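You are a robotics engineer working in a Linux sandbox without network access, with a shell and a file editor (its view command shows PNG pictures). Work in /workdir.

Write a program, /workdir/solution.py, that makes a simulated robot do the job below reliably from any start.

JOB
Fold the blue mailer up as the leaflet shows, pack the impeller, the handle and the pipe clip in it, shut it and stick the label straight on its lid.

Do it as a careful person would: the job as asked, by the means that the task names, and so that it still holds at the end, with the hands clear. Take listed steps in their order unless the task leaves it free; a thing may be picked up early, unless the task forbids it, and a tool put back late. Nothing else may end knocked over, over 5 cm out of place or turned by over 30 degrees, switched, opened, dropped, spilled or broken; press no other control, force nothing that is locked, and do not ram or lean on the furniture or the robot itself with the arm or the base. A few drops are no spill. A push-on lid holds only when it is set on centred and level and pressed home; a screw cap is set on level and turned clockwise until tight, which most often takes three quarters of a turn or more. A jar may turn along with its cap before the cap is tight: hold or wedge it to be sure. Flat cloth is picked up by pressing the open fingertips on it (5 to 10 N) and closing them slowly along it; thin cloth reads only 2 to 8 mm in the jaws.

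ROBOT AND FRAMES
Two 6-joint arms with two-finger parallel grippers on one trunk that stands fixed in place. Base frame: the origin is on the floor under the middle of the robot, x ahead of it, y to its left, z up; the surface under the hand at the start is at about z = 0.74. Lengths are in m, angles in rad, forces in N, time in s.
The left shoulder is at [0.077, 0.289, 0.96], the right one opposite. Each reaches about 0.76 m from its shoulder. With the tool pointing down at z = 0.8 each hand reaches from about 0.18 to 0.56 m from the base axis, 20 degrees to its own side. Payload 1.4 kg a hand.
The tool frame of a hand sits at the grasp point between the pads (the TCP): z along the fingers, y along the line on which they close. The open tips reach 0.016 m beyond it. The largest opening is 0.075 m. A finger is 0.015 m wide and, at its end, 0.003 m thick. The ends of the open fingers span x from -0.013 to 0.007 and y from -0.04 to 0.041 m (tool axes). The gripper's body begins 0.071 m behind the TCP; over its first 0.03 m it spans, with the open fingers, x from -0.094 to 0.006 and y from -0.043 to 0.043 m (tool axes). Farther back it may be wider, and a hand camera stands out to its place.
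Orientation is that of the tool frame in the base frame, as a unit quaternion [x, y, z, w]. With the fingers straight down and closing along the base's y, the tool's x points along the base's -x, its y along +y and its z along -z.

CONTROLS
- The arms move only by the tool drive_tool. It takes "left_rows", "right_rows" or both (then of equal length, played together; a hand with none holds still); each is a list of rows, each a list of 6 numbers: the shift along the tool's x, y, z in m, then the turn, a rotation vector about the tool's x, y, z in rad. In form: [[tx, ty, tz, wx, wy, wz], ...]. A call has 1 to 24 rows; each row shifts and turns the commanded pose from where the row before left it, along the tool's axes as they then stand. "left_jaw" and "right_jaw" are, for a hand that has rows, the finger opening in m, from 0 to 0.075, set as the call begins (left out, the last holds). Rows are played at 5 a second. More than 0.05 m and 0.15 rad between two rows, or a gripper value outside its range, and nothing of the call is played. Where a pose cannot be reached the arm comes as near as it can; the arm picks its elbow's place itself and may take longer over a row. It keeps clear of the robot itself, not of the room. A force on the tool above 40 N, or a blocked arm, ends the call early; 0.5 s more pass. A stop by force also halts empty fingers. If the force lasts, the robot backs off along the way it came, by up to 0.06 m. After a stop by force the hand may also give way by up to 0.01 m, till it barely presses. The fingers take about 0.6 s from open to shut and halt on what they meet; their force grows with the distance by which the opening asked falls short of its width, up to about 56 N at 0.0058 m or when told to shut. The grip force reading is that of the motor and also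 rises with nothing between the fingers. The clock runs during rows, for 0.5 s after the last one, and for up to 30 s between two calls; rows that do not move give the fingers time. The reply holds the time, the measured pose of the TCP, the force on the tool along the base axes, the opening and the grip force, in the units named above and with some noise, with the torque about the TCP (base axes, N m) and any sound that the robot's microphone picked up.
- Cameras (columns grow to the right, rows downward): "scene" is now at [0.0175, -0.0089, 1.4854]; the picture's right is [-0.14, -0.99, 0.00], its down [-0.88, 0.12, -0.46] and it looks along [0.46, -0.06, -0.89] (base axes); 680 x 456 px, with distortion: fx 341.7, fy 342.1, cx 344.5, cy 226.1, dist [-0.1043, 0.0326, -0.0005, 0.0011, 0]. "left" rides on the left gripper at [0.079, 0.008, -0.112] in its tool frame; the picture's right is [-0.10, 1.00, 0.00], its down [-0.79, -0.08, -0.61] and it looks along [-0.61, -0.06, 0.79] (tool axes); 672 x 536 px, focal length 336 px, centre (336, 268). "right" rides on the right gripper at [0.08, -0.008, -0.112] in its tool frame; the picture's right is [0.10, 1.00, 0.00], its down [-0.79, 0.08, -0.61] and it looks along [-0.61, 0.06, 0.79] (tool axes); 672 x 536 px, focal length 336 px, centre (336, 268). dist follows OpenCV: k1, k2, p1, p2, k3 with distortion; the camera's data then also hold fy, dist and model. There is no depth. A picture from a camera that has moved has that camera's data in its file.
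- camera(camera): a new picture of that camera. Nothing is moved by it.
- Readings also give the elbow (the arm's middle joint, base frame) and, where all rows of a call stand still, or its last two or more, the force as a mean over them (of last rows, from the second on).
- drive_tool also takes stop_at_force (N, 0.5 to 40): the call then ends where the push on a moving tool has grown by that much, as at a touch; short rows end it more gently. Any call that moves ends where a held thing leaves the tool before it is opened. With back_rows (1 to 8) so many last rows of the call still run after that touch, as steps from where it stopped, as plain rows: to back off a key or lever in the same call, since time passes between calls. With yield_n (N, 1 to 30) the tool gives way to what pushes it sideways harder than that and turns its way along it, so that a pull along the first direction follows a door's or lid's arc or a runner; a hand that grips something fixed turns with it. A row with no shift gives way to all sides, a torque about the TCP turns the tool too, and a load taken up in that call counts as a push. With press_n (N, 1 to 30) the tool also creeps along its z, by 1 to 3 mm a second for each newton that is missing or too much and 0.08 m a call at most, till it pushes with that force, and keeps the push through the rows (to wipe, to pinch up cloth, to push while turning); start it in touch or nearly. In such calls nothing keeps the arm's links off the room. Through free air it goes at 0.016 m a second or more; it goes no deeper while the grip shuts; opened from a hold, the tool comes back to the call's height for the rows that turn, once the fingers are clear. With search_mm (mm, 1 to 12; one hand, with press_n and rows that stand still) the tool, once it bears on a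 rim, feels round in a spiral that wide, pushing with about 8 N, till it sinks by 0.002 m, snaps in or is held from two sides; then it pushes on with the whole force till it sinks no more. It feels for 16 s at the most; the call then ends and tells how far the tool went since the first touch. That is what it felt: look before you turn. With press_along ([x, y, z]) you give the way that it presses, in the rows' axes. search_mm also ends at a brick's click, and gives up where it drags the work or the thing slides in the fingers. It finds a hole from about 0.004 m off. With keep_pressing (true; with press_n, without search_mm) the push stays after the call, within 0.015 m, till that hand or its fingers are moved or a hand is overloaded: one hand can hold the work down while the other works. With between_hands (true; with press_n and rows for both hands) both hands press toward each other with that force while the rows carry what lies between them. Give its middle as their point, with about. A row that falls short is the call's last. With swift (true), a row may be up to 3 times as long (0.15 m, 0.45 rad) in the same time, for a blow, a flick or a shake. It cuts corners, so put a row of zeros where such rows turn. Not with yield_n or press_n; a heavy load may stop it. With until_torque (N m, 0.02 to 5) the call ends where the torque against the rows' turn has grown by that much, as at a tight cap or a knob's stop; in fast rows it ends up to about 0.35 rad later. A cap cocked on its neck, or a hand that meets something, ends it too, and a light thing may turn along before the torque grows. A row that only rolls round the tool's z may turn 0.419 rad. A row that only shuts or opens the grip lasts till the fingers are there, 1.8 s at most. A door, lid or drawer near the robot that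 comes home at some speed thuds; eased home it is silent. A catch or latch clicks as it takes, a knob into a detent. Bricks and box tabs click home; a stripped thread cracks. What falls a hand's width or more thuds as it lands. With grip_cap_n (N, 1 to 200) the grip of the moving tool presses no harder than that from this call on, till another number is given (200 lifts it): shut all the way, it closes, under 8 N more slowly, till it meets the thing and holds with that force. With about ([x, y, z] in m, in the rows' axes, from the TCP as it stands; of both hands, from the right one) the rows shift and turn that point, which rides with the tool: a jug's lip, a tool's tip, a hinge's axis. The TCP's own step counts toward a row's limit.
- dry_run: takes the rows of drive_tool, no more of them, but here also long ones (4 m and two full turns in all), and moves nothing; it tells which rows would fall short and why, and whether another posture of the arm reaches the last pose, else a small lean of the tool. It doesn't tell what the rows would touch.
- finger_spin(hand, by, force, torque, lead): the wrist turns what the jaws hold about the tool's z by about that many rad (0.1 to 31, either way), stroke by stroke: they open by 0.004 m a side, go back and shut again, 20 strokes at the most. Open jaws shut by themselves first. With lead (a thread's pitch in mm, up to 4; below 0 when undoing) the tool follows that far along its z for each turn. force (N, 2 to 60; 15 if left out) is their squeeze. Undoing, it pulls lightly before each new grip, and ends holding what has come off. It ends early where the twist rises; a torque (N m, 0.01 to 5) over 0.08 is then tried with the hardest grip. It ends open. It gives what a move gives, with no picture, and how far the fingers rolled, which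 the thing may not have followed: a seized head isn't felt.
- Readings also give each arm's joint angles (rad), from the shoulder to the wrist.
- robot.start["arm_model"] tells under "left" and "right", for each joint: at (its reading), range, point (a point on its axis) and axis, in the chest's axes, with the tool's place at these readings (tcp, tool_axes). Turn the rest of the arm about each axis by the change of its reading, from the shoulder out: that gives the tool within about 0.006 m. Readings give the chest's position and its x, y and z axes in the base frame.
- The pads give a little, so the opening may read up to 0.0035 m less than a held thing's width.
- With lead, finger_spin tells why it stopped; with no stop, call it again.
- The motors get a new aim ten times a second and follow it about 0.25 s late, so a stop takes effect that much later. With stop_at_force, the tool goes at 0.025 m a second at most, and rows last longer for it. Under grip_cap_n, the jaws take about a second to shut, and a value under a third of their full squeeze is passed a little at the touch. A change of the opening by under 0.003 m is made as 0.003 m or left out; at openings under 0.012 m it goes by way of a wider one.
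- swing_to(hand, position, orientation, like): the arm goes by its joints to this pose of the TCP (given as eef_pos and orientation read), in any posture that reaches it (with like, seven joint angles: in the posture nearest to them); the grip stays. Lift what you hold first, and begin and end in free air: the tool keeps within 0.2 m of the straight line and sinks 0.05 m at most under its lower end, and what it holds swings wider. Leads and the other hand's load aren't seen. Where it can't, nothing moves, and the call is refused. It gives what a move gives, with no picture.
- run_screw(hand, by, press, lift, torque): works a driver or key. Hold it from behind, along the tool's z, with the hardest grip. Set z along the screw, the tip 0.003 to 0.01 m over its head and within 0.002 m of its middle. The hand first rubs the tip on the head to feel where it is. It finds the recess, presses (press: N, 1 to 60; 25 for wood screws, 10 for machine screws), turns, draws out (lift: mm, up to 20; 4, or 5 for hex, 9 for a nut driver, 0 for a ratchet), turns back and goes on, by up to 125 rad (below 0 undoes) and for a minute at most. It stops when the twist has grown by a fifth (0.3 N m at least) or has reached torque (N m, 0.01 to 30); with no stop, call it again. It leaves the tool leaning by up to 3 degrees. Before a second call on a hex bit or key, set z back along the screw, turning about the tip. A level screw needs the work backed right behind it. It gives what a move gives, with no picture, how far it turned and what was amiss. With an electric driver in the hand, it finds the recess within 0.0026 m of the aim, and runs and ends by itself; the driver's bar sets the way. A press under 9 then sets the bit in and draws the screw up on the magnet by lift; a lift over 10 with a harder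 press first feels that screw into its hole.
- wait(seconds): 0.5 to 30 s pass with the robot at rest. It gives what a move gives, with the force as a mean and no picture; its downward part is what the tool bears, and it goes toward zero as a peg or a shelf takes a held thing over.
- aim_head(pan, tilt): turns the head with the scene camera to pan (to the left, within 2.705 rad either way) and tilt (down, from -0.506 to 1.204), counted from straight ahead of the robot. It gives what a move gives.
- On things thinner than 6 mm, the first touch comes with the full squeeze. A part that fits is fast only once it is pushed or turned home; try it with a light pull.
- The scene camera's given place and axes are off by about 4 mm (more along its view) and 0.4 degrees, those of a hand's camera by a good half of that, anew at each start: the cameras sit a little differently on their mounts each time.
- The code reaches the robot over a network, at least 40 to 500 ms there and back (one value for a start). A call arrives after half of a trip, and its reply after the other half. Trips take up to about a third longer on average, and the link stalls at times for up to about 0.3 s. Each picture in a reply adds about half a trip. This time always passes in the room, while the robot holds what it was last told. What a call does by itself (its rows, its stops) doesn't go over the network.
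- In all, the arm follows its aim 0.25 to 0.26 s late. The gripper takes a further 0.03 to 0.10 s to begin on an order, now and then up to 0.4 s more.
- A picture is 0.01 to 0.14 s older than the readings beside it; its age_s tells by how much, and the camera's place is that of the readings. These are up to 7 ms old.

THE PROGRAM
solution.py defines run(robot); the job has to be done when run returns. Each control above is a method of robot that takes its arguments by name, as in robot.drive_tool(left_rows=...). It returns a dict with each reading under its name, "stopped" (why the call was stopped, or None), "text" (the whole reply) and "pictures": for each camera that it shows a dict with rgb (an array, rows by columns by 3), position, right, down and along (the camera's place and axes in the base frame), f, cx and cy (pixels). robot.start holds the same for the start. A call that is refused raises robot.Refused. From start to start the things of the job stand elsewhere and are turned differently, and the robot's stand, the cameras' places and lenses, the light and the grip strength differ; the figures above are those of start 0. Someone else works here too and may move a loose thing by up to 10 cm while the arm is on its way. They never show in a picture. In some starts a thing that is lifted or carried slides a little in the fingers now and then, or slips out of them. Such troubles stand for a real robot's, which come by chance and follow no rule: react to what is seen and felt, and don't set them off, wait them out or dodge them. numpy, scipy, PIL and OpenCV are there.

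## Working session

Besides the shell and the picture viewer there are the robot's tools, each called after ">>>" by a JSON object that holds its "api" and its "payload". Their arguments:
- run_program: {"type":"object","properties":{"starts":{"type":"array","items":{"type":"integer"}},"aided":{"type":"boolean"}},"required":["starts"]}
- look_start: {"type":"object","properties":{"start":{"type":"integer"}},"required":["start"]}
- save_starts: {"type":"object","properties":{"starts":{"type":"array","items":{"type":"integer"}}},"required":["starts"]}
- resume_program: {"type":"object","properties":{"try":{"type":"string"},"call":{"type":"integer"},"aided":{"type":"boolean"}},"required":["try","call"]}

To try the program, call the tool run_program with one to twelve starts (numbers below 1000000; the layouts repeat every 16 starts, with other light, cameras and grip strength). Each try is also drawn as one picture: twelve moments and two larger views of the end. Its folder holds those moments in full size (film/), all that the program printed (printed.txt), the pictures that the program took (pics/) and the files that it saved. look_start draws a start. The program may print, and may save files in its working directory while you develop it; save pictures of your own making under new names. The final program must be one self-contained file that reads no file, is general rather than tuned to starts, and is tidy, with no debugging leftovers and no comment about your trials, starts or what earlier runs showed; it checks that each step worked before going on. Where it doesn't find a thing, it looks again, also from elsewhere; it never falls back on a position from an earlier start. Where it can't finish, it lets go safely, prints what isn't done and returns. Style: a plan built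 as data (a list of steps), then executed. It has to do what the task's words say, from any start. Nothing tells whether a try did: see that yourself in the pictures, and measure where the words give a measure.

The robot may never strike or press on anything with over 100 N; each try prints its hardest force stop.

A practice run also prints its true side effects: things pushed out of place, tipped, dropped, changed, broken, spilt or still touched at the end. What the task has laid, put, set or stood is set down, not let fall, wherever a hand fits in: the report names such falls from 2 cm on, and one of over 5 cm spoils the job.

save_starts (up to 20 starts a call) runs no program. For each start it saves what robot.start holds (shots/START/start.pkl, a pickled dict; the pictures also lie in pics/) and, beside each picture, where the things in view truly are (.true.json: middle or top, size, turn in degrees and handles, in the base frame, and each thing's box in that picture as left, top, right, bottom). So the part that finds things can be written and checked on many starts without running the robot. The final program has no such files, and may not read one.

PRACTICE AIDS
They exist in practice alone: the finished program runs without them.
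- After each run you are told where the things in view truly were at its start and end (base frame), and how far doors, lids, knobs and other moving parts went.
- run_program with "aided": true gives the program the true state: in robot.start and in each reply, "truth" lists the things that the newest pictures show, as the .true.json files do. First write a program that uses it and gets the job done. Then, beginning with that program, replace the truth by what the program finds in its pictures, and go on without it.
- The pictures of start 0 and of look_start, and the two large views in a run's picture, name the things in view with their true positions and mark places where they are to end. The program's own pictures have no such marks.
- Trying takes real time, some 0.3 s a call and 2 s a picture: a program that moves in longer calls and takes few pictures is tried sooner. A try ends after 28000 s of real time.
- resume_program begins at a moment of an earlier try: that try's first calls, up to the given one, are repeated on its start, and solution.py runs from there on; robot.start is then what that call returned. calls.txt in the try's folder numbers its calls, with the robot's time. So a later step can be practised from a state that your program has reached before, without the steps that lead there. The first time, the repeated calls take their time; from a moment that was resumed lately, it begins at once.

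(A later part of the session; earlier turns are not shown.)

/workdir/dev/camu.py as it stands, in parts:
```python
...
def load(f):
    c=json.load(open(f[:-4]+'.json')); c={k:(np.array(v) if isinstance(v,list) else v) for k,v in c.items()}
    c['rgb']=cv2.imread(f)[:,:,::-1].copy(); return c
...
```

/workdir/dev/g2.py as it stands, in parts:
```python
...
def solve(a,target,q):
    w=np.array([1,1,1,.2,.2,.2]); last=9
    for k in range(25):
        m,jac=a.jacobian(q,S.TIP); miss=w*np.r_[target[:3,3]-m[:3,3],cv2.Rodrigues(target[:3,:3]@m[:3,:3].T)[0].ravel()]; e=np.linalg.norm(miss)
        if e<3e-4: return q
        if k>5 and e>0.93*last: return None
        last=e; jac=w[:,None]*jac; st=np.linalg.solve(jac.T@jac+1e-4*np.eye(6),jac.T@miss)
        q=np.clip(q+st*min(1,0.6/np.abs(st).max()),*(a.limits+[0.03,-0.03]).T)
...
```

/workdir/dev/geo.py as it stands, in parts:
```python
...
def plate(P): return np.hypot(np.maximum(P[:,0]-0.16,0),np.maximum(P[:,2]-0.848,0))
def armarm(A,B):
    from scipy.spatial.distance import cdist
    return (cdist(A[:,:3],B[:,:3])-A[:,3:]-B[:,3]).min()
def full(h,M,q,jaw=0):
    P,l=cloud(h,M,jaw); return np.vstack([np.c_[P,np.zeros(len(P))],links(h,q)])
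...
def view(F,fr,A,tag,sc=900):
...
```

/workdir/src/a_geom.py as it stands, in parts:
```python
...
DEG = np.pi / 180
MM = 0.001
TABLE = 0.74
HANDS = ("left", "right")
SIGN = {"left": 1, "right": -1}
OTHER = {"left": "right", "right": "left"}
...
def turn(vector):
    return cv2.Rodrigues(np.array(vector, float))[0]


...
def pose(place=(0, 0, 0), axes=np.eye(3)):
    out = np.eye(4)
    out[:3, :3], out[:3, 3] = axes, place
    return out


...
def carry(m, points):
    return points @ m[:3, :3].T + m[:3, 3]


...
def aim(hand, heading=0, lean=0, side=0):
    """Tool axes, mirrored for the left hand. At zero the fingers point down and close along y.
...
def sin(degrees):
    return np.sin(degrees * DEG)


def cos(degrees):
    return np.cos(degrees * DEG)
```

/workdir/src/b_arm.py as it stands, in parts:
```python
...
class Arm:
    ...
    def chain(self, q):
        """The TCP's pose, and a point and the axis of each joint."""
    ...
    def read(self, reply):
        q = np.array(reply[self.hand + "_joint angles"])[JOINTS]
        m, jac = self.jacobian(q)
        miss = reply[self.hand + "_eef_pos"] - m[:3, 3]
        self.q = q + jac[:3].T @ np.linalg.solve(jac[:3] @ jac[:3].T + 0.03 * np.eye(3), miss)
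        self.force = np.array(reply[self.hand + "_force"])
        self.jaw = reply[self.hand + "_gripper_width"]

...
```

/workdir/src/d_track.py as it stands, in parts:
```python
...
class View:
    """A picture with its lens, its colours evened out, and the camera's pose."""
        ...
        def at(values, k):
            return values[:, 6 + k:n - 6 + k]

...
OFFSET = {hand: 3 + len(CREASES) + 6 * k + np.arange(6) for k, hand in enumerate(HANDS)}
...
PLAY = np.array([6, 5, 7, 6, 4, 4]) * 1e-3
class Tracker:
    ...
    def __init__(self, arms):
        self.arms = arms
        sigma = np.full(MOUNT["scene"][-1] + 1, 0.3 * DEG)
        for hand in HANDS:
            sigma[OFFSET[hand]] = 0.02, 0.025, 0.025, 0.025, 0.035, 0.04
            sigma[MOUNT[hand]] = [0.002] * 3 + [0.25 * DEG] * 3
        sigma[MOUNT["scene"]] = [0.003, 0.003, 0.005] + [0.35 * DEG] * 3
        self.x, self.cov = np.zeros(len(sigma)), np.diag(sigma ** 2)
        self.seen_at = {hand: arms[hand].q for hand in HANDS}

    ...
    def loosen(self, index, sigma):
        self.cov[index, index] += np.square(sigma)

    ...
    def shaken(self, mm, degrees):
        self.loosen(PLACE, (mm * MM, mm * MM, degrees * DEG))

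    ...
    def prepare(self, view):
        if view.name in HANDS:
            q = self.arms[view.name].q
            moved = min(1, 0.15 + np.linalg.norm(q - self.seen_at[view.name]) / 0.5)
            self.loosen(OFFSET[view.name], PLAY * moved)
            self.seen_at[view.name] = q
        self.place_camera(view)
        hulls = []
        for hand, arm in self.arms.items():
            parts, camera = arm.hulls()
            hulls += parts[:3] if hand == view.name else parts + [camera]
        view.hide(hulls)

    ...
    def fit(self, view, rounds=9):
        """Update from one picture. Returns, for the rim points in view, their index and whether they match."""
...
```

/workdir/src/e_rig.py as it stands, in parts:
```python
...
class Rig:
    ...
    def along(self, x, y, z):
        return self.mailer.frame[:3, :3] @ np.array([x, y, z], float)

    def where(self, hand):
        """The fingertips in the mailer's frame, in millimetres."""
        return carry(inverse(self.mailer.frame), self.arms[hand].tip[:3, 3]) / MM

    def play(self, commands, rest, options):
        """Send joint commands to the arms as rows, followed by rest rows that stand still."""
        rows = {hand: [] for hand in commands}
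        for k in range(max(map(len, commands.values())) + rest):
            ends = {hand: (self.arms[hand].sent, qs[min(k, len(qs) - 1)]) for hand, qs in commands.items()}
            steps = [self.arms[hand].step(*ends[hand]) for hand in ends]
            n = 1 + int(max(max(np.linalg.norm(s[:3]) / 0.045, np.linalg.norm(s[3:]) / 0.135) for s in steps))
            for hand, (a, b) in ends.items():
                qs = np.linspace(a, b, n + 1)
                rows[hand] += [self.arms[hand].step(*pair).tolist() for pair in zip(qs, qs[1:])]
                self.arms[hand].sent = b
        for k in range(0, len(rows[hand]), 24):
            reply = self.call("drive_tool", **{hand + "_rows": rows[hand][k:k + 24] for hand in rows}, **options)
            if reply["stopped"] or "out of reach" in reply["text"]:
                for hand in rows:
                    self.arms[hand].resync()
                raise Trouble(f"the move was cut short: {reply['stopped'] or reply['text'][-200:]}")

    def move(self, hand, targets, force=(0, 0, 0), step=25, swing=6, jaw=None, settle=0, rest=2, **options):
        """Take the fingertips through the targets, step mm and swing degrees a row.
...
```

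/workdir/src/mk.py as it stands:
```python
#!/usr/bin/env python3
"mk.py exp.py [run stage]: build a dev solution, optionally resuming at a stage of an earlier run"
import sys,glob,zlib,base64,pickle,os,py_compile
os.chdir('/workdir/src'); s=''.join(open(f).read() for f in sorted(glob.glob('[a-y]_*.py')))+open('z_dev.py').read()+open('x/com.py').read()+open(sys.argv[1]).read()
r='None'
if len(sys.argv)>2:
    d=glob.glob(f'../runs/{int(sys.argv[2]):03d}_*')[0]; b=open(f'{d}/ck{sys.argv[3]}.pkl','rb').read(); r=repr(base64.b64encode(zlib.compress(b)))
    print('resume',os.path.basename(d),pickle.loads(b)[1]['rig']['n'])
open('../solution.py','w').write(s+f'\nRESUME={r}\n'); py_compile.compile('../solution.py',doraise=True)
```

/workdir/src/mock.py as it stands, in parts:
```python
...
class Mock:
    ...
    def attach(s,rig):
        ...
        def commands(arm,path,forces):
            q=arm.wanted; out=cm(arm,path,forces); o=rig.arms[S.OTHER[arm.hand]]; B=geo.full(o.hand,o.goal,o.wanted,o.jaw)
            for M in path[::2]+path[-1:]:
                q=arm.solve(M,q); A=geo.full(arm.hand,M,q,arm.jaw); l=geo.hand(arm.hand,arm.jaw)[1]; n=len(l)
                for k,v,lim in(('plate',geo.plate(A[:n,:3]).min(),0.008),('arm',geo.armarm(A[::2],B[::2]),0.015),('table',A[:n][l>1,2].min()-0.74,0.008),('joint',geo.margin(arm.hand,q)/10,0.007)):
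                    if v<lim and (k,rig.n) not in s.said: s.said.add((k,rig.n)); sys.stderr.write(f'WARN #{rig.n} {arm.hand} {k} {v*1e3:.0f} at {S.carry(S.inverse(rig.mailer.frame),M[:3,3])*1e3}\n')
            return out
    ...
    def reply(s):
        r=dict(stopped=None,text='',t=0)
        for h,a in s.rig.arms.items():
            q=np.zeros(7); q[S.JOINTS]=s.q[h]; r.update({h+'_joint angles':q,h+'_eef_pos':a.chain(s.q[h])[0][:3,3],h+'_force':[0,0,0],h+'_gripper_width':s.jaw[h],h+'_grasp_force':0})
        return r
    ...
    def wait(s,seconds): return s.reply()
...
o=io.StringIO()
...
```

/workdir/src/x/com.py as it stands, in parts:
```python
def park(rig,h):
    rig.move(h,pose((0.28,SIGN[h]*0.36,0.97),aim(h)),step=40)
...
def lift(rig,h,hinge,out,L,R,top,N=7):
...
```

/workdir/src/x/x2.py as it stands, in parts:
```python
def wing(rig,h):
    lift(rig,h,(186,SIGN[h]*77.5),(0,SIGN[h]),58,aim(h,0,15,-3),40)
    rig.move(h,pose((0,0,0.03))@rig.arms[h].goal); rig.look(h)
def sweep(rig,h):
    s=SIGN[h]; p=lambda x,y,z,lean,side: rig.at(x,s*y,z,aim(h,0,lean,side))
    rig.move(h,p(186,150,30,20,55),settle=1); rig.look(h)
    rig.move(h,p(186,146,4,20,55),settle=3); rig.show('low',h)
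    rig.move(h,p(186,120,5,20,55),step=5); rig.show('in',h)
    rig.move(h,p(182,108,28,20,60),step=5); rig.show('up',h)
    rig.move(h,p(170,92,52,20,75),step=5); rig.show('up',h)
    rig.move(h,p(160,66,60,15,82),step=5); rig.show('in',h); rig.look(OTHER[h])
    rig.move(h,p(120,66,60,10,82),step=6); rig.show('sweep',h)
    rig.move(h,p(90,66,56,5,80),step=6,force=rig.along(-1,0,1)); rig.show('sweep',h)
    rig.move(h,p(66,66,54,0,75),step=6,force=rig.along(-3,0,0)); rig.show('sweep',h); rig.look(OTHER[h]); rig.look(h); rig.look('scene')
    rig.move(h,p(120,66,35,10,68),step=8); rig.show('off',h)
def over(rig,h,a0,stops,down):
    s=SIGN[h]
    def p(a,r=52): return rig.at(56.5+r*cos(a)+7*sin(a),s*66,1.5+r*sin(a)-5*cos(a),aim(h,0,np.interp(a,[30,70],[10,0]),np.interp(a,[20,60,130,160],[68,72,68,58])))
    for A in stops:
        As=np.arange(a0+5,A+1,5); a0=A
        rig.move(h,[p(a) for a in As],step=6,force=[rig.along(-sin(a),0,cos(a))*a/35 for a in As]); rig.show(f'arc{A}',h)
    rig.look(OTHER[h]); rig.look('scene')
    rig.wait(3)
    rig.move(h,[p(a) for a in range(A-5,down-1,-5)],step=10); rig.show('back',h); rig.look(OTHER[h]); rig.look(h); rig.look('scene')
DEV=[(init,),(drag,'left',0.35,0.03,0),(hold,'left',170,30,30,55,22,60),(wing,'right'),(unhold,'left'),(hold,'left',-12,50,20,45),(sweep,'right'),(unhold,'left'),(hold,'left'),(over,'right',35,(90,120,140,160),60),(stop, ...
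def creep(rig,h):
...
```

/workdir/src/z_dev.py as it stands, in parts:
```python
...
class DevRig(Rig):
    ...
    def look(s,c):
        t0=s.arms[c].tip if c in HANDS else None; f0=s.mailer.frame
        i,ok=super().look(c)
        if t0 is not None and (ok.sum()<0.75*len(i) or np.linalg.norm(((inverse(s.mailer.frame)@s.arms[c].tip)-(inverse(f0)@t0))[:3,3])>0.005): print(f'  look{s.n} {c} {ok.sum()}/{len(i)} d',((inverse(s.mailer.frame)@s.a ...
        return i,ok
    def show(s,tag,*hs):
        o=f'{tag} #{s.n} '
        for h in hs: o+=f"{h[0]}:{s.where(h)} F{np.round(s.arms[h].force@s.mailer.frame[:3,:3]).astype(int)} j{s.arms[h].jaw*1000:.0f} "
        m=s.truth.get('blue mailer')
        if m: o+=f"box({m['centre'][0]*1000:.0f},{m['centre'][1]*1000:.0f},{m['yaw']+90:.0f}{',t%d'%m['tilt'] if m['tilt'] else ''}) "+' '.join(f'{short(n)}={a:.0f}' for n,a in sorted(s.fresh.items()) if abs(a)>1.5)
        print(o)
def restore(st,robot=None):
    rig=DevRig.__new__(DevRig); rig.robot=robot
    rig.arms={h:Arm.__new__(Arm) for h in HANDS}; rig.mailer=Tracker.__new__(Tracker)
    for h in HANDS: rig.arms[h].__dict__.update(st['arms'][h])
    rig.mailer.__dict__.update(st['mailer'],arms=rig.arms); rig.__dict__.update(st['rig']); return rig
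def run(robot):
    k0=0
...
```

```bash
cd /workdir/src; cat >> x/com.py <<'E'
def press(rig,h,x,y,o,jaw=0,f=22,z0=120):
    R=aim(h,*o); back=-R[:,2]
    rig.move(h,[rig.at(*(np.array([x,y,3])+back*z0),R),rig.at(x,y,35,R)],jaw=jaw); rig.look(h)
    rig.move(h,rig.at(x,y,9,R),settle=1); rig.move(h,rig.at(x,y,3,R),step=3,force=(0,0,-4))
    rig.move(h,rig.at(x,y,3,R),force=(0,0,-f)); rig.mailer.shaken(2,0.7); rig.mailer.loosen(OFFSET[h],0.015); rig.look(h); rig.show('hold',h)
def follow(rig,h,path,force,stops,a0,tag='arc',da=5,last=2):
    shift=np.zeros(3)
    for A in list(stops)+[stops[-1]]*last:
        As=np.linspace(a0,A,int(abs(A-a0)/da)+2)[1:]; a0=A
        rig.move(h,[pose(shift)@path(a) for a in As],step=6,force=[force(a) for a in As])
        err=(path(A)-rig.arms[h].tip)[:3,3]; shift=np.clip(shift+0.8*err,-0.025,0.025); rig.show(f'{tag}{A} e{err*1000}',h)
E
cat > x/x3.py <<'E'
exec_x2=None
E
python3 - <<'E'
s=open('x/x2.py').read(); s=s[:s.index('def over')]
s+='''
def over(rig,h,a0,stops,down):
    s=SIGN[h]
    def p(a,r=60): return rig.at(56.5+r*cos(a)+5*sin(a),s*58,1.5+r*sin(a)-5*cos(a),aim(h,np.interp(a,[50,90],[0,12]),np.interp(a,[30,70],[10,0]),np.interp(a,[20,60,100,150],[68,72,68,45])))
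    follow(rig,h,p,lambda a:rig.along(-sin(a),0,cos(a))*(1.5+a/28),stops,a0)
    rig.look(OTHER[h]); rig.look('scene')
    rig.wait(5)
    rig.move(h,[p(a) for a in range(stops[-1]-5,down-1,-5)],step=10); rig.show('back',h); rig.look(OTHER[h]); rig.look(h); rig.look('scene')
DEV=[(init,),(drag,'left',0.35,0.03,0),(hold,'left',170,30,30,55,22,60),(wing,'right'),(unhold,'left'),(press,'left',-30,10,(90,15,-38)),(sweep,'right'),(over,'right',35,(70,90,110,125,140),60),(stop,)]
'''
open('x/x3.py','w').write(s)
E
./mk.py x/x3.py 23 5; python3 mock.py 11
```

```text
resume 023_start11 38
== 5 press left -30 10 (90, 15, -38) @38 t=69.1
== 6 sweep right @44 t=0
== 7 over right 35 (70, 90, 110, 125, 140) 60 @59 t=0
== 8 stop @73 t=0WARN #38 left plate 4 at [-83.5  33.3  79.5]
```

>>> {"api": "resume_program", "payload": {"try": "023_start11", "call": 38, "aided": true}}

```text
start 11: the program ran to its end; ended at 72 s after 1 calls; force stops 0; side effects: none; picture: runs/025_start11/film.png
truly, at the start (base frame, m): blue mailer middle [0.256, 0.042, 0.741], turned -98.0 degrees; impeller middle [0.341, 0.363, 0.748], turned -130.0 degrees; blue mailer inside top [0.26, 0.042, 0.743], turned -98.0 degrees; handle middle [0.527, 0.298, 0.748], turned 97.0 degrees; pipe clip middle [0.423, 0.427, 0.748], turned 170.0 degrees; label middle [0.232, -0.3, 0.815], turned -119.0 degrees; label feeder middle [0.264, -0.319, 0.777], turned -119.0 degrees; blue mailer right lid wing middle [0.419, -0.084, 0.741], turned to 0.0 degrees (shut 90.0, open 0.0); blue mailer right inner wall middle [0.228, -0.152, 0.741], turned to 0.0 degrees (shut 90.0, open 0.0); blue mailer right back ear middle [0.329, -0.079, 0.741], turned to 0.0 degrees (shut 90.0, open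 0.0); blue mailer right wall top middle [0.234, -0.116, 0.741], turned to 0.0 degrees (shut 90.0, open 0.0); blue mailer right outer wall middle [0.239, -0.079, 0.741], turned to -0.0 degrees (shut 90.0, open 0.0); blue mailer lid middle [0.434, 0.017, 0.741], turned to -0.0 degrees (shut 90.0, open 0.0); blue mailer tuck flap middle [0.518, 0.006, 0.741], turned to -0.0 degrees (shut 90.0, open 0.0); blue mailer back wall middle [0.346, 0.03, 0.741], turned to -0.0 degrees (shut 90.0, open 0.0); blue mailer left inner wall middle [0.283, 0.237, 0.741], turned to 0.0 degrees (shut 90.0, open 0.0)
truly, at the end (base frame, m): blue mailer middle [0.331, 0.028, 0.742], turned -98.0 degrees; impeller middle [0.341, 0.363, 0.748], turned -130.0 degrees; blue mailer inside top [0.335, 0.027, 0.743], turned -98.0 degrees; handle middle [0.527, 0.298, 0.748], turned 97.0 degrees; pipe clip middle [0.423, 0.427, 0.748], turned 170.0 degrees; label middle [0.232, -0.3, 0.815], turned -119.0 degrees; blue mailer right lid wing middle [0.495, -0.098, 0.744], turned to 4.8 degrees (shut 90.0, open 0.0); blue mailer front wall middle [0.242, 0.04, 0.742], turned to 0.0 degrees (shut 90.0, open 0.0); blue mailer left front ear middle [0.258, 0.149, 0.742], turned to 0.0 degrees (shut 90.0, open 0.0); blue mailer right back ear middle [0.404, -0.093, 0.742], turned to 0.0 degrees (shut 90.0, open 0.0); blue mailer left outer wall middle [0.348, 0.149, 0.742], turned to 0.0 degrees (shut 90.0, open 0.0); blue mailer lid middle [0.509, 0.003, 0.741], turned to 0.0 degrees (shut 90.0, open 0.0); blue mailer left wall top middle [0.353, 0.186, 0.742], turned to -0.0 degrees (shut 90.0, open 0.0); blue mailer tuck flap middle [0.593, -0.009, 0.742], turned to 0.0 degrees (shut 90.0, open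 0.0); blue mailer right front ear middle [0.228, -0.069, 0.742], turned to 0.0 degrees (shut 90.0, open 0.0); blue mailer back wall middle [0.421, 0.015, 0.742], turned to -0.0 degrees (shut 90.0, open 0.0)
truly, parts that move: blue mailer right lid wing turns from 90 (shut) to 0 (open) degrees: 0 at the start, 0 to 20.2 on the way, 4.8 at the end; blue mailer right inner wall turns from 90 (shut) to 0 (open) degrees: 0 at the start, 0 to 0 on the way, 0 at the end; blue mailer right back ear turns from 90 (shut) to 0 (open) degrees: 0 at the start, 0 to 0 on the way, 0 at the end; blue mailer right wall top turns from 90 (shut) to 0 (open) degrees: 0 at the start, 0 to 0 on the way, 0 at the end; blue mailer right outer wall turns from 90 (shut) to 0 (open) degrees: -0 at the start, -0 to -0 on the way, -0 at the end; blue mailer lid turns from 90 (shut) to 0 (open) degrees: -0 at the start, -0 to -0 on the way, 0 at the end; blue mailer tuck flap turns from 90 (shut) to 0 (open) degrees: -0 at the start, -0 to -0 on the way, 0 at the end; blue mailer back wall turns from 90 (shut) to 0 (open) degrees: -0 at the start, -0 to -0 on the way, -0 at the end
== 5 press left -30 10 (90, 15, -38) @38 t=69.1
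  !! 39 None ["left hand out of reach, approached as far as the arm can: row 12 (row 12: the arm would meet the robot's body; short by 0.015 m and 0.035 rad)"]
EXC Trouble("the move was cut short: ]\nleft joints allow a turn about the tool's z of: [0.524, -2.967]\nchest position: [-0.0001, -0.0, 0.9599]\nchest axes: [[1.0, 0.0, 0.0], [0.0, 1.0, 0.0], [0.0, 0.0, 1.0]]\nhead pan, tilt: [0.159, 1.011]") [('press', 690), ('move', 583), ('play', 566)]
```

```bash
cd /workdir/src; python3 - <<'E'
s=open('x/com.py').read()
s=s.replace("[rig.at(*(np.array([x,y,3])+back*z0),R),rig.at(x,y,35,R)]","[rig.at(x,y,z0,R),rig.at(x,y,35,R)]")
open('x/com.py','w').write(s)
s=open('x/x3.py').read().replace("-30,10,(90,15,-38)","-26,10,(90,10,-33)")
open('x/x3.py','w').write(s)
s=open('e_rig.py').read().replace("""{reply['stopped'] or reply['text'][-200:]}""","""{reply['stopped'] or 'out of reach'}""")
open('e_rig.py','w').write(s)
E
./mk.py x/x3.py 23 5; python3 mock.py 11
```

```text
resume 023_start11 38
== 5 press left -26 10 (90, 10, -33) @38 t=69.1
== 6 sweep right @44 t=0
== 7 over right 35 (70, 90, 110, 125, 140) 60 @59 t=0
== 8 stop @73 t=0
```

>>> {"api": "resume_program", "payload": {"try": "023_start11", "call": 38, "aided": true}}

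```text
start 11: the program ran to its end; ended at 79 s after 6 calls; force stops 0; side effects: wp mailer is still touched; picture: runs/026_start11/film.png
truly, at the start (base frame, m): blue mailer middle [0.256, 0.042, 0.741], turned -98.0 degrees; impeller middle [0.341, 0.363, 0.748], turned -130.0 degrees; blue mailer inside top [0.26, 0.042, 0.743], turned -98.0 degrees; handle middle [0.527, 0.298, 0.748], turned 97.0 degrees; pipe clip middle [0.423, 0.427, 0.748], turned 170.0 degrees; label middle [0.232, -0.3, 0.815], turned -119.0 degrees; label feeder middle [0.264, -0.319, 0.777], turned -119.0 degrees; blue mailer right lid wing middle [0.419, -0.084, 0.741], turned to 0.0 degrees (shut 90.0, open 0.0); blue mailer right inner wall middle [0.228, -0.152, 0.741], turned to 0.0 degrees (shut 90.0, open 0.0); blue mailer right back ear middle [0.329, -0.079, 0.741], turned to 0.0 degrees (shut 90.0, open 0.0); blue mailer right wall top middle [0.234, -0.116, 0.741], turned to 0.0 degrees (shut 90.0, open 0.0); blue mailer right outer wall middle [0.239, -0.079, 0.741], turned to -0.0 degrees (shut 90.0, open 0.0); blue mailer lid middle [0.434, 0.017, 0.741], turned to -0.0 degrees (shut 90.0, open 0.0); blue mailer tuck flap middle [0.518, 0.006, 0.741], turned to -0.0 degrees (shut 90.0, open 0.0); blue mailer back wall middle [0.346, 0.03, 0.741], turned to -0.0 degrees (shut 90.0, open 0.0); blue mailer left inner wall middle [0.283, 0.237, 0.741], turned to 0.0 degrees (shut 90.0, open 0.0)
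truly, at the end (base frame, m): blue mailer middle [0.332, 0.027, 0.741], turned -98.0 degrees; impeller middle [0.341, 0.363, 0.748], turned -130.0 degrees; blue mailer inside top [0.336, 0.027, 0.743], turned -98.0 degrees; handle middle [0.527, 0.298, 0.748], turned 97.0 degrees; label middle [0.232, -0.3, 0.815], turned -119.0 degrees; blue mailer front wall middle [0.243, 0.039, 0.742], turned to 0.0 degrees (shut 90.0, open 0.0); blue mailer right lid wing middle [0.496, -0.098, 0.744], turned to 4.8 degrees (shut 90.0, open 0.0); blue mailer left front ear middle [0.259, 0.148, 0.742], turned to 0.0 degrees (shut 90.0, open 0.0); blue mailer left outer wall middle [0.349, 0.149, 0.742], turned to 0.0 degrees (shut 90.0, open 0.0); blue mailer back wall middle [0.422, 0.015, 0.742], turned to 0.0 degrees (shut 90.0, open 0.0); blue mailer right back ear middle [0.405, -0.094, 0.742], turned to 0.0 degrees (shut 90.0, open 0.0); blue mailer right front ear middle [0.229, -0.07, 0.742], turned to 0.0 degrees (shut 90.0, open 0.0); blue mailer right outer wall middle [0.315, -0.094, 0.741], turned to 0.0 degrees (shut 90.0, open 0.0); blue mailer left back ear middle [0.435, 0.124, 0.742], turned to 0.0 degrees (shut 90.0, open 0.0); blue mailer lid middle [0.51, 0.003, 0.742], turned to -0.0 degrees (shut 90.0, open 0.0); blue mailer right wall top middle [0.31, -0.131, 0.742], turned to 0.0 degrees (shut 90.0, open 0.0)
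truly, parts that move: blue mailer right lid wing turns from 90 (shut) to 0 (open) degrees: 0 at the start, 0 to 4.8 on the way, 4.8 at the end; blue mailer right inner wall turns from 90 (shut) to 0 (open) degrees: 0 at the start, 0 to 0 on the way, 0 at the end; blue mailer right back ear turns from 90 (shut) to 0 (open) degrees: 0 at the start, 0 to 0 on the way, 0 at the end; blue mailer right wall top turns from 90 (shut) to 0 (open) degrees: 0 at the start, 0 to 0 on the way, 0 at the end; blue mailer right outer wall turns from 90 (shut) to 0 (open) degrees: -0 at the start, -0 to -0 on the way, 0 at the end; blue mailer lid turns from 90 (shut) to 0 (open) degrees: -0 at the start, -0 to -0 on the way, -0 at the end; blue mailer tuck flap turns from 90 (shut) to 0 (open) degrees: -0 at the start, -0 to -0 on the way, 0 at the end; blue mailer back wall turns from 90 (shut) to 0 (open) degrees: -0 at the start, -0 to -0 on the way, 0 at the end
== 5 press left -26 10 (90, 10, -33) @38 t=69.1
  look40 left 132/137 d [-0.3  8.  -4.3]
  !! 44 None ["left hand out of reach, approached as far as the arm can: row 2 (row 2: the arm would meet the robot's body; short by 0.004 m and 0.017 rad)"]
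EXC Trouble('the move was cut short: out of reach') [('press', 692), ('move', 583), ('play', 566)]
```

```bash
cd /workdir/src; python3 - <<'E'
s=open('mock.py').read()
s=s.replace("""            for M in path[::2]+path[-1:]:
                q=arm.solve(M,q); A=""","""            for M,qc in list(zip(path,out))[::2]+[(path[-1],out[-1])]:
                C=geo.full(arm.hand,arm.chain(qc)[0]@S.TIP,qc,arm.jaw); Bc=geo.full(o.hand,o.chain(o.sent)[0]@S.TIP,o.sent,o.jaw)
                q=arm.solve(M,q); A=""")
s=s.replace("for k,v,lim in(('plate'","for k,v,lim in(('cplate',geo.plate(C[:n,:3]).min(),0.010),('carm',geo.armarm(C[::2],Bc[::2]),0.015),('plate'")
open('mock.py','w').write(s)
s=open('x/com.py').read()
s+='''
def both(rig,targets,forces,n,jaw=None):
    "targets[h]: list of n poses"
    rig.play({h:rig.arms[h].commands(targets[h],[np.array(forces[h],float)]*len(targets[h])) for h in targets},2,{})
def slide(rig,x,y,yaw,pts=((0,125),(0,-125))):
    F0=rig.mailer.x[:3].copy(); F1=np.array([x,y,yaw*DEG]); P=dict(zip(HANDS,pts)); R={h:aim(h,20,12,12) for h in HANDS}
    def at(h,t,z=3):
        f=F0+(F1-F0)*t; return pose(carry(pose((*f[:2],TABLE),turn((0,0,f[2]))),np.array([*P[h],z])*MM),R[h])
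    for h in HANDS:
        rig.move(h,[at(h,0,120),at(h,0,50)],jaw=0); rig.look(h); rig.move(h,at(h,0,10),settle=1); rig.move(h,at(h,0),step=3,force=(0,0,-8))
    n=int(max(np.linalg.norm((at(h,1)-at(h,0))[:3,3]) for h in HANDS)/0.008)+2
    pull={h:np.r_[3*(at(h,1)-at(h,0))[:2,3]/np.linalg.norm((at(h,1)-at(h,0))[:2,3]),-8] for h in HANDS}
    start={h:(rig.arms[h].tip-at(h,0))[:3,3]*(1,1,0) for h in HANDS}
    both(rig,{h:[pose(start[h])@at(h,t) for t in np.linspace(0,1,n)[1:]] for h in HANDS},pull,n); rig.show('slid')
    shift=dict(start)
    for _ in range(2):
        err={h:((at(h,1)-rig.arms[h].tip)[:3,3]+start[h])*(1,1,0) for h in HANDS}; shift={h:shift[h]+err[h] for h in HANDS}
        both(rig,{h:[pose(shift[h])@at(h,1)] for h in HANDS},pull,1); rig.show(f'slid {[e*1000 for e in err.values()]}')
    rig.mailer.x[:3]=F1; rig.mailer.shaken(6,2)
    both(rig,{h:[rig.arms[h].tip] for h in HANDS},{h:(0,0,-3) for h in HANDS},1)
    both(rig,{h:[pose((0,0,z))@rig.arms[h].goal for z in(0.005,0.015,0.04,0.07)] for h in HANDS},{h:(0,0,0) for h in HANDS},1)
    for h in HANDS: rig.look(h)
    for h in HANDS: rig.move(h,pose((0,0,0.08))@rig.arms[h].goal); park(rig,h)
    rig.look('scene'); rig.show('placed')
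def strut(rig,h,hinge,out,L,R,top,N=7,T=1.5):
    "friction lift of a flap, closed loop"
    hinge=np.array([*hinge,0.]); out=np.array([*out,0.]); Z=np.array([0,0,1.])
    p=lambda r,a,z=0: rig.at(*(hinge+r*(out*cos(a)+Z*sin(a))+Z*z),R)
    def polar(): d=rig.where(h)-hinge; return np.hypot(d@out,d[2]),np.arctan2(d[2],d@out)/DEG
    rig.move(h,[p(L+9,0,100),p(L+9,0,25)],jaw=0,settle=1); rig.look(h)
    rig.move(h,p(L+9,0,7),settle=3)
    rig.move(h,p(L+8,0,0),step=2,force=-1.5*Z); z0=rig.where(h)[2]
    rig.move(h,p(L+3,0,0),force=rig.along(*(-N*out-1.5*Z))); rig.show('push',h)
    r0,a=polar(); lead=0
    for _ in range(8):
        if a>top-3: break
        A=min(a+14,top); As=np.linspace(a,A,5)[1:]
        rig.move(h,[p(r0,b+lead) for b in As],step=3,force=[rig.along(*(-N*(out*cos(b)+Z*sin(b))+T*min(1,b/20)*(Z*cos(b)-out*sin(b)))) for b in As])
        r,a=polar(); lead=np.clip(lead+0.7*(A-a),-10,25); rig.show(f'lift r{r:.1f} a{a:.0f} lead{lead:.0f}',h)
        if r<r0-5: print('slipped'); break
    return p,r0,a
'''
open('x/com.py','w').write(s)
s=open('x/x3.py').read()
s=s.replace("    lift(rig,h,(186,SIGN[h]*77.5),(0,SIGN[h]),58,aim(h,0,15,-3),40)\n","    p,r,a=strut(rig,h,(186,SIGN[h]*77.5),(0,SIGN[h]),58,aim(h,0,22,-3),38); rig.move(h,p(r+18,a-8),step=6); rig.show('free',h)\n")
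s=s.replace("(drag,'left',0.35,0.03,0),(hold,'left',170,30,30,55,22,60)","(slide,0.38,0.02,0),(hold,'left',160,30,35,55,22,55)").replace("-26,10,(90,10,-33)","-30,10,(90,12,-36)")
open('x/x3.py','w').write(s)
E
./mk.py x/x3.py; python3 mock.py 11
```

```text
== 0 init @0 t=0.0
== 1 slide 0.38 0.02 0 @3 t=0
== 2 hold left 160 30 35 55 22 55 @23 t=0
== 3 wing right @29 t=0
== 4 unhold left @40 t=0
== 5 press left -30 10 (90, 12, -36) @43 t=0
== 6 sweep right @49 t=0
== 7 over right 35 (70, 90, 110, 125, 140) 60 @64 t=0
== 8 stop @78 t=0WARN #5 left cplate 0 at [  0. 125.  10.]
WARN #5 left plate 3 at [  0. 125.  10.]
WARN #6 left cplate 0 at [ -0.  125.    7.7]
WARN #6 left plate 1 at [ -0.  125.    7.7]
WARN #9 right cplate 2 at [  -0. -125.   30.]
WARN #9 right plate 6 at [  -0. -125.   30.]
WARN #10 right cplate 0 at [  -0.  -125.     7.7]
WARN #10 right plate 0 at [  -0.  -125.     7.7]
WARN #11 left cplate 9 at [  6.  124.7   3. ]
WARN #11 left plate 2 at [  6.  124.7   3. ]
```

```bash
cd /workdir/src; sed -i 's/R={h:aim(h,20,12,12) for h in HANDS}/R={h:aim(h,75,12,0) for h in HANDS}/' x/com.py; ./mk.py x/x3.py; python3 mock.py 11
```

```text
== 0 init @0 t=0.0
== 1 slide 0.38 0.02 0 @3 t=0
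== 2 hold left 160 30 35 55 22 55 @23 t=0
== 3 wing right @29 t=0
== 4 unhold left @40 t=0
== 5 press left -30 10 (90, 12, -36) @43 t=0
== 6 sweep right @49 t=0
== 7 over right 35 (70, 90, 110, 125, 140) 60 @64 t=0
== 8 stop @78 t=0
```

>>> {"api": "run_program", "payload": {"starts": [11], "aided": true}}

```text
start 11: the program ran to its end; ended at 170 s after 90 calls; force stops 0; side effects: wp mailer is still touched; picture: runs/027_start11/film.png
truly, at the start (base frame, m): blue mailer middle [0.256, 0.042, 0.741], turned -98.0 degrees; impeller middle [0.341, 0.363, 0.748], turned -130.0 degrees; blue mailer inside top [0.26, 0.042, 0.743], turned -98.0 degrees; handle middle [0.527, 0.298, 0.748], turned 97.0 degrees; pipe clip middle [0.423, 0.427, 0.748], turned 170.0 degrees; label middle [0.232, -0.3, 0.815], turned -119.0 degrees; label feeder middle [0.264, -0.319, 0.777], turned -119.0 degrees; blue mailer right lid wing middle [0.419, -0.084, 0.741], turned to 0.0 degrees (shut 90.0, open 0.0); blue mailer right inner wall middle [0.228, -0.152, 0.741], turned to 0.0 degrees (shut 90.0, open 0.0); blue mailer right back ear middle [0.329, -0.079, 0.741], turned to 0.0 degrees (shut 90.0, open 0.0); blue mailer right wall top middle [0.234, -0.116, 0.741], turned to 0.0 degrees (shut 90.0, open 0.0); blue mailer right outer wall middle [0.239, -0.079, 0.741], turned to -0.0 degrees (shut 90.0, open 0.0); blue mailer lid middle [0.434, 0.017, 0.741], turned to -0.0 degrees (shut 90.0, open 0.0); blue mailer tuck flap middle [0.518, 0.006, 0.741], turned to -0.0 degrees (shut 90.0, open 0.0); blue mailer back wall middle [0.346, 0.03, 0.741], turned to -0.0 degrees (shut 90.0, open 0.0); blue mailer left inner wall middle [0.283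, 0.237, 0.741], turned to 0.0 degrees (shut 90.0, open 0.0)
truly, at the end (base frame, m): blue mailer middle [0.355, 0.023, 0.741], turned -91.0 degrees; impeller middle [0.341, 0.363, 0.748], turned -130.0 degrees; blue mailer inside top [0.359, 0.023, 0.743], turned -91.0 degrees; handle middle [0.527, 0.298, 0.748], turned 97.0 degrees; pipe clip middle [0.423, 0.427, 0.748], turned 170.0 degrees; label middle [0.232, -0.3, 0.815], turned -119.0 degrees; blue mailer front wall middle [0.265, 0.025, 0.742], turned to 0.0 degrees (shut 90.0, open 0.0); blue mailer right back ear middle [0.442, -0.089, 0.742], turned to 0.0 degrees (shut 90.0, open 0.0); blue mailer back wall middle [0.446, 0.021, 0.742], turned to 0.5 degrees (shut 90.0, open 0.0); blue mailer right lid wing middle [0.533, -0.075, 0.76], turned to 44.3 degrees (shut 90.0, open 0.0); blue mailer right outer wall middle [0.353, -0.099, 0.742], turned to 0.0 degrees (shut 90.0, open 0.0); blue mailer left front ear middle [0.269, 0.135, 0.742], turned to 0.0 degrees (shut 90.0, open 0.0); blue mailer left outer wall middle [0.358, 0.146, 0.741], turned to 0.0 degrees (shut 90.0, open 0.0); blue mailer lid middle [0.535, 0.02, 0.742], turned to -0.7 degrees (shut 90.0, open 0.0); blue mailer right front ear middle [0.264, -0.085, 0.742], turned to 0.0 degrees (shut 90.0, open 0.0); blue mailer right wall top middle [0.352, -0.136, 0.742], turned to 0.2 degrees (shut 90.0, open 0.0)
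truly, parts that move: blue mailer right lid wing turns from 90 (shut) to 0 (open) degrees: 0 at the start, 0 to 69.4 on the way, 44.3 at the end; blue mailer right inner wall turns from 90 (shut) to 0 (open) degrees: 0 at the start, 0 to 0 on the way, -0 at the end; blue mailer right back ear turns from 90 (shut) to 0 (open) degrees: 0 at the start, 0 to 0 on the way, 0 at the end; blue mailer right wall top turns from 90 (shut) to 0 (open) degrees: 0 at the start, 0 to 0.2 on the way, 0.2 at the end; blue mailer right outer wall turns from 90 (shut) to 0 (open) degrees: -0 at the start, -0 to -0 on the way, 0 at the end; blue mailer lid turns from 90 (shut) to 0 (open) degrees: -0 at the start, -0.9 to -0 on the way, -0.7 at the end; blue mailer tuck flap turns from 90 (shut) to 0 (open) degrees: -0 at the start, -2.7 to 0.1 on the way, -0.1 at the end; blue mailer back wall turns from 90 (shut) to 0 (open) degrees: -0 at the start, -0 to 1.6 on the way, 0.5 at the end
,  2.5,  0. ])] #16 box(355,23,-1) 
  look19 left 213/267 d [20.6 -8.  -1.3]
  look20 right 237/271 d [-2.4 10.8  0.6]
placed #25 box(355,23,-1) 
== 2 hold left 160 30 35 55 22 55 @25 t=48.6
  look32 left 166/180 d [ 6.3 -3.9  8.6]
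hold #32 l:[157.7  30.8   4.4] F[-2  2 24] j55 box(355,23,-1) 
== 3 wing right @32 t=61.3
push #41 r:[ 183.  -131.9    1.9] F[-6 -9  3] j0 box(355,23,-1) 
lift r54.5 a10 lead4 #42 r:[ 183.9 -131.2    9.2] F[-1 -9 -2] j0 box(355,23,-1) rw=5
lift r54.5 a16 lead10 #43 r:[ 183.6 -130.    14.8] F[ 0 -7 -2] j0 box(355,23,-1) rw=10
lift r55.0 a24 lead14 #44 r:[ 183.6 -127.6   22.8] F[ 1 -8 -1] j0 box(355,23,-1) rw=19
lift r55.4 a35 lead16 #45 r:[ 182.8 -123.1   31.4] F[ -4 -11   3] j0 box(355,23,-1) rw=30
lift r55.9 a40 lead14 #46 r:[ 182.7 -120.1   36.2] F[ -4 -10   2] j0 box(355,23,-1) rw=35
free #47 r:[ 183.8 -141.2   34.5] F[ 6  4 -2] j0 box(355,23,-1) rw=14
== 4 unhold left @49 t=93.6
== 5 press left -30 10 (90, 12, -36) @52 t=99.4
  look54 left 137/142 d [-0.6  6.5 -5.7]
  look59 left 126/132 d [ 3.5 -2.5  5.3]
hold #59 l:[-32.1   9.2   3.5] F[-5  2 25] j0 box(355,23,-1) rw=14
== 6 sweep right @59 t=109.8
low #64 r:[ 186.  -146.5    3.4] F[ 3  0 -3] j0 box(355,23,-1) rw=14
in #65 r:[ 185.7 -123.6    3. ] F[-4 -2  3] j0 box(355,23,-1) rw=15
up #66 r:[ 182.1 -114.5   18.3] F[ 5 -3 -4] j0 box(355,23,-1) rw=30
up #67 r:[170.9 -95.4  47.7] F[ 1 -2  1] j0 box(355,23,-1) back=2 rw=69 tuck=-3
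in #68 r:[157.1 -65.5  62.8] F[-2 -1  4] j0 box(355,23,-1) rw=44
sweep #70 r:[114.5 -66.   55.2] F[ 2  0 -6] j0 box(355,23,-1) rw=44
sweep #71 r:[ 82.  -64.4  58.7] F[ 2  0 -3] j0 box(355,23,-1) rw=44
sweep #72 r:[ 49.1 -64.6  50.7] F[-1  1 -3] j0 box(355,23,-1) rw=44
off #76 r:[119.5 -64.3  37.3] F[-2 -1  3] j0 box(355,23,-1) rw=44
== 7 over right 35 (70, 90, 110, 125, 140) 60 @76 t=140.4
arc70 e[15.6 -5.6 -9.9] #77 r:[ 66.  -52.7  66. ] F[-5  1  3] j0 box(355,23,-1) rw=44
arc90 e[7.9 1.6 6.6] #78 r:[ 53.7 -59.7  54.9] F[-6  0  2] j0 box(355,23,-1) rw=44
arc110 e[ 8.   3.4 16. ] #79 r:[ 32.8 -61.5  43.6] F[ 4  0 -2] j0 box(355,23,-1) rw=44
arc125 e[ 3.8  5.6 10.3] #80 r:[ 22.5 -63.7  43.2] F[ 5  0 -2] j0 box(355,23,-1) rw=44
arc140 e[4.1 6.5 6.9] #81 r:[  9.7 -64.5  37. ] F[ 4  0 -2] j0 box(355,23,-1) 
arc140 e[4.9 2.1 0.3] #82 r:[  8.9 -60.1  43.6] F[ 2 -1 -3] j0 box(355,23,-1) 
arc140 e[ 3.4 -0.1  1.6] #83 r:[ 10.3 -57.9  42.3] F[-3 -1  0] j0 box(355,23,-1) 
back #87 r:[ 87.4 -57.6  47.8] F[ 3  0 -2] j0 box(355,23,-1) rw=44
== 8 stop @90 t=168.2
```

```bash
cd /workdir/dev; cat > flex.py <<'E'
import sys,glob,pickle,numpy as np
sys.path.insert(0,'/workdir'); import solution as S
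np.set_printoptions(precision=0,suppress=True,linewidth=200)
for d in sorted(glob.glob('/workdir/runs/02[0-9]*'))+glob.glob('/workdir/runs/019*'):
    last={}
    for f in sorted(glob.glob(d+'/look*.pkl')):
        c,pic,st,fresh=pickle.load(open(f,'rb'))
        if c=='scene': continue
        r=S.restore(st); k=r.mailer; a=r.arms[c]
        if c in last and np.abs(a.load).max()>0.03 and np.abs(last[c][0]).max()<0.01:
            k.x[:3]=last[c][2]; k.cov[:3]=0;k.cov[:,:3]=0;k.cov[:3,:3]=np.diag([3e-4,3e-4,1e-3])**2
            k.loosen(S.OFFSET[c],0.02); v=S.View(c,pic); k.prepare(v); i,ok=k.fit(v,12)
            print(f[14:],c[0],f'{ok.sum()}/{len(i)}','load',a.load*1e3,'doff',(a.offset-last[c][1])*1e3)
        else:
            v=S.View(c,pic); k.prepare(v); k.fit(v)
        last[c]=(a.load,a.offset.copy(),k.x[:3].copy())
E
python3 flex.py
```

```text
020_start11/look022.pkl r 123/126 load [ 0. 80. 49. 37. 13. -0.] doff [ 1. -5. -6.  8.  3. -1.]
021_start11/look022.pkl r 115/123 load [  0. 112.  70. 170.  71.  -0.] doff [  1. -12. -14.   1.  -2.  -3.]
021_start11/look065.pkl r 111/115 load [ 0. 73. 47. 44. 11.  1.] doff [-1. -8. -6.  4.  8. -1.]
022_start11/look022.pkl r 105/123 load [  0. 112.  70. 170.  71.  -0.] doff [ -1. -15. -12.  -2.  -4.  -2.]
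022_start11/look068.pkl r 116/121 load [ 0. 75. 47. 39. 14. -1.] doff [ -5.   0. -14.   8.   2.  -7.]
023_start11/look022.pkl l 129/156 load [  0. 138.  80. 162.  89.  -2.] doff [  6. -11. -10.  -3.  -6.  -0.]
023_start11/look045.pkl l 110/126 load [ 0. 91. 54. 61. 61. -0.] doff [ 2. -7. -6. -1.  2.  1.]
023_start11/look062.pkl r 129/158 load [ 11.   6.  12.  26. -44.   0.] doff [-17.  -4.  26. -11.  14.  15.]
023_start11/look074.pkl l 95/101 load [ 0. 79. 45. 11. 30. -1.] doff [ 29.  10. -21.   9.  -5. -17.]
027_start11/look032.pkl l 164/180 load [  0. 138.  83. 220.  84.  -1.] doff [  0. -10. -11.  -3.  -5.   1.]
027_start11/look059.pkl l 128/132 load [   0.   96.   57.  210. -171.   58.] doff [ 4. -7. -3. -7. 20. -3.]
027_start11/look074.pkl r 91/104 load [ 10.   6.  12.  30. -36.   1.] doff [-2.  2. -1.  3.  3.  0.]
```

```bash
cd /workdir/dev; cat > flex2.py <<'E'
import sys,glob,pickle,numpy as np
sys.path.insert(0,'/workdir'); import solution as S
np.set_printoptions(precision=0,suppress=True,linewidth=200)
for d in sorted(glob.glob('/workdir/runs/02[137]*')):
    for f in sorted(glob.glob(d+'/look*.pkl')):
        c,pic,st,fresh=pickle.load(open(f,'rb'))
        if c!='right': continue
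        r=S.restore(st); k=r.mailer; a=r.arms[c]; m=r.truth['blue mailer']
        if m['tilt']: continue
        k.x[:2]=m['centre'][:2]; k.cov[:2]=0;k.cov[:,:2]=0;k.cov[:2,:2]=np.diag([3e-4,3e-4])**2
        k.loosen(S.OFFSET[c],0.012); v=S.View(c,pic); k.prepare(v); i,ok=k.fit(v,12)
        print(f[14:17],f[-7:-4],f'{ok.sum()}/{len(i)}','way',a.way,'lag',(a.sent-a.q)*1e3,'off',a.offset*1e3,'q',a.q*57.3)
E
python3 flex2.py
```

```text
021 017 121/126 way [ 1.  1.  1. -1. -1. -1.] lag [ -2.  12.  11. -11. -13.  -7.] off [-12.   7.   4.  15.  27.   4.] q [ 49.  31. 112.  12.  73. -33.]
021 022 116/123 way [-1.  1.  1. -1. -1. -1.] lag [ -9. 120.  65. 138.  54.   4.] off [-10.  -5.  -9.  11.  26.   6.] q [ 49.  36. 115.   6.  71. -34.]
021 043 99/114 way [-1.  1.  1. -1. -1. -1.] lag [ -9. 120.  66. 136.  53.   5.] off [-12.  -3. -11.  11.  26.   9.] q [ 49.  36. 115.   6.  71. -34.]
021 046 89/111 way [-1.  1.  1. -1. -1. -1.] lag [ -9. 121.  67. 135.  49.   4.] off [-10.  -2. -10.  12.  22.   2.] q [ 49.  35. 115.   6.  71. -34.]
021 050 66/86 way [-1.  1.  1. -1. -1. -1.] lag [ -7. 120.  67. 133.  48.   0.] off [-13.  -2.  -9.  10.  17.  -4.] q [ 49.  36. 115.   6.  71. -34.]
021 054 84/108 way [-1.  1.  1. -1. -1. -1.] lag [ -7. 120.  67. 133.  47.   2.] off [-11.  -2. -11.  12.  21.  -2.] q [ 49.  36. 115.   6.  71. -34.]
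021 061 128/169 way [-1.  1.  1. -1.  1. -1.] lag [ -6.  16.   6. -10.   5. -11.] off [-8. 11. -9. 15. 20.  9.] q [ 36.  19. 126.  24.  78. -49.]
021 065 111/115 way [-1.  1.  1. -1. -1.  1.] lag [-3. 80. 51. 22.  1.  9.] off [-9. -0. -9. 15. 23.  9.] q [ 33.  21. 136.  13.  77. -48.]
023 025 97/109 way [-1.  1. -1.  1.  1.  1.] lag [ -4.  18. -11.   8.   6.   3.] off [ 5.  4. -5.  2. 34. 13.] q [ 22.  51.  77.  41. 100.  28.]
023 035 104/112 way [-1. -1. -1.  1. -1. -1.] lag [ -4. -33.  -4.   1.  -9.  -4.] off [ 5.  6. -3.  4. 35. 17.] q [22. 47. 72. 50. 98. 27.]
023 048 116/122 way [ 1.  1. -1. -1. -1.  1.] lag [ -1.  21. -11. -10. -19.   8.] off [  7.   1. -11.  12.  26.  21.] q [  1.  45. 114. -20.  43.  35.]
023 062 128/157 way [ 1. -1.  1.  1. -1. -1.] lag [ 38.   4.  29.  60. -18. -23.] off [-10.   2.  -0.  17.  39.  24.] q [ 10.  49. 126. -50.  20.  53.]
027 010 196/238 way [ 1.  1.  1. -1. -1. -1.] lag [ -1.   4.  11.  -8.  -8. -12.] off [-17.   6.   1.  10.  33.   5.] q [ 52.  15. 130.  24.  85. -23.]
027 020 237/272 way [-1. -1. -1.  1.  1. -1.] lag [ -2.  -8. -18.  13.   8.  -7.] off [ -1.  12. -11.  15.  24.  13.] q [ 32.  26. 106.  38.  81. -43.]
027 035 99/111 way [ 1.  1.  1. -1.  1.  1.] lag [  2.  22.  16. -11.  14.   4.] off [ 2.  2. -2.  9. 31. 21.] q [ 22.  52.  74.  33. 100.  20.]
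027 049 111/118 way [-1. -1. -1.  1. -1. -1.] lag [ -2. -19. -23.  14.  -6.  -9.] off [ 6.  4. -0. 11. 32. 24.] q [ 23.  49.  70.  41. 100.  20.]
027 062 117/122 way [ 1. -1.  1. -1. -1.  1.] lag [  6. -21.   5. -14. -17.  15.] off [ 1. -4. -0. 16. 28. 31.] q [ 2. 53. 96. -7. 40. 29.]
027 074 90/104 way [ 1. -1. -1.  1.  1. -1.] lag [  8. -27. -14.   9.  17.  -2.] off [-1. -2. -4. 23. 33. 31.] q [ 12.  54. 111. -22.  16.  38.]
027 089 124/135 way [-1. -1.  1. -1.  1.  1.] lag [ -4. -23.   6. -24.  14.  21.] off [ 5.  3. -8. 22. 27. 24.] q [ 12.  56. 101. -11.  21.  33.]
```

```bash
cd /workdir/src; python3 - <<'E'
s=open('d_track.py').read()
s=s.replace("""        self.seen_at = {hand: arms[hand].q for hand in HANDS}""","""        self.seen_at = {hand: (arms[hand].q, arms[hand].load) for hand in HANDS}""")
s=s.replace("""            q = self.arms[view.name].q
            moved = min(1, 0.15 + np.linalg.norm(q - self.seen_at[view.name]) / 0.5)
            self.loosen(OFFSET[view.name], PLAY * moved)
            self.seen_at[view.name] = q
""","""            arm, (q, load) = self.arms[view.name], self.seen_at[view.name]
            self.loosen(OFFSET[view.name], PLAY * min(1.3, 0.15 + np.linalg.norm(arm.q - q) / 0.5))
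            self.loosen(OFFSET[view.name], np.minimum(0.012, 0.25 * np.abs(arm.load - load)))
            self.seen_at[view.name] = arm.q, arm.load
""")
open('d_track.py','w').write(s)
s=open('z_dev.py').read()
s=s.replace("rig.__dict__.update(st['rig']); return rig","rig.__dict__.update(st['rig'])\n    rig.mailer.seen_at={h:v if type(v) is tuple else (v,rig.arms[h].load) for h,v in rig.mailer.seen_at.items()}; return rig")
open('z_dev.py','w').write(s)
s=open('x/com.py').read().replace(" rig.mailer.loosen(OFFSET[h],0.015);","")
open('x/com.py','w').write(s)
s=open('x/x3.py').read()
a=s.index("    rig.move(h,p(186,120,5"); b=s.index("def over")
s=s[:a]+'''    rig.move(h,p(186,118,5,20,55),step=5); rig.show('in',h)
    rig.move(h,p(184,119,30,20,74),step=5,force=(0,0,1)); rig.show('up',h)
    rig.move(h,p(178,117,60,18,88),step=5,force=(0,0,1.5)); rig.show('up',h)
    rig.move(h,p(162,114,95,15,90),step=5,force=(0,0,2)); rig.show('up',h)
    rig.move(h,p(160,85,72,15,90),step=5); rig.show('in',h)
    rig.move(h,p(158,60,64,12,86),step=5); rig.show('in',h); rig.look(OTHER[h])
    rig.move(h,p(125,58,56,10,80),step=6,force=rig.along(-1,0,1)); rig.show('sweep',h)
'''+s[b:]
s=s.replace("(over,'right',35,","(over,'right',45,").replace("np.interp(a,[20,60,100,150],[68,72,68,45])","np.interp(a,[45,100,150],[77,68,45])")
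open('x/x3.py','w').write(s)
E
./mk.py x/x3.py 27 6; python3 mock.py 11
```

```text
resume 027_start11 59
== 6 sweep right @59 t=109.8
== 7 over right 45 (70, 90, 110, 125, 140) 60 @70 t=0
== 8 stop @84 t=0WARN #63 right table 8 at [ 184. -119.   30.]
```

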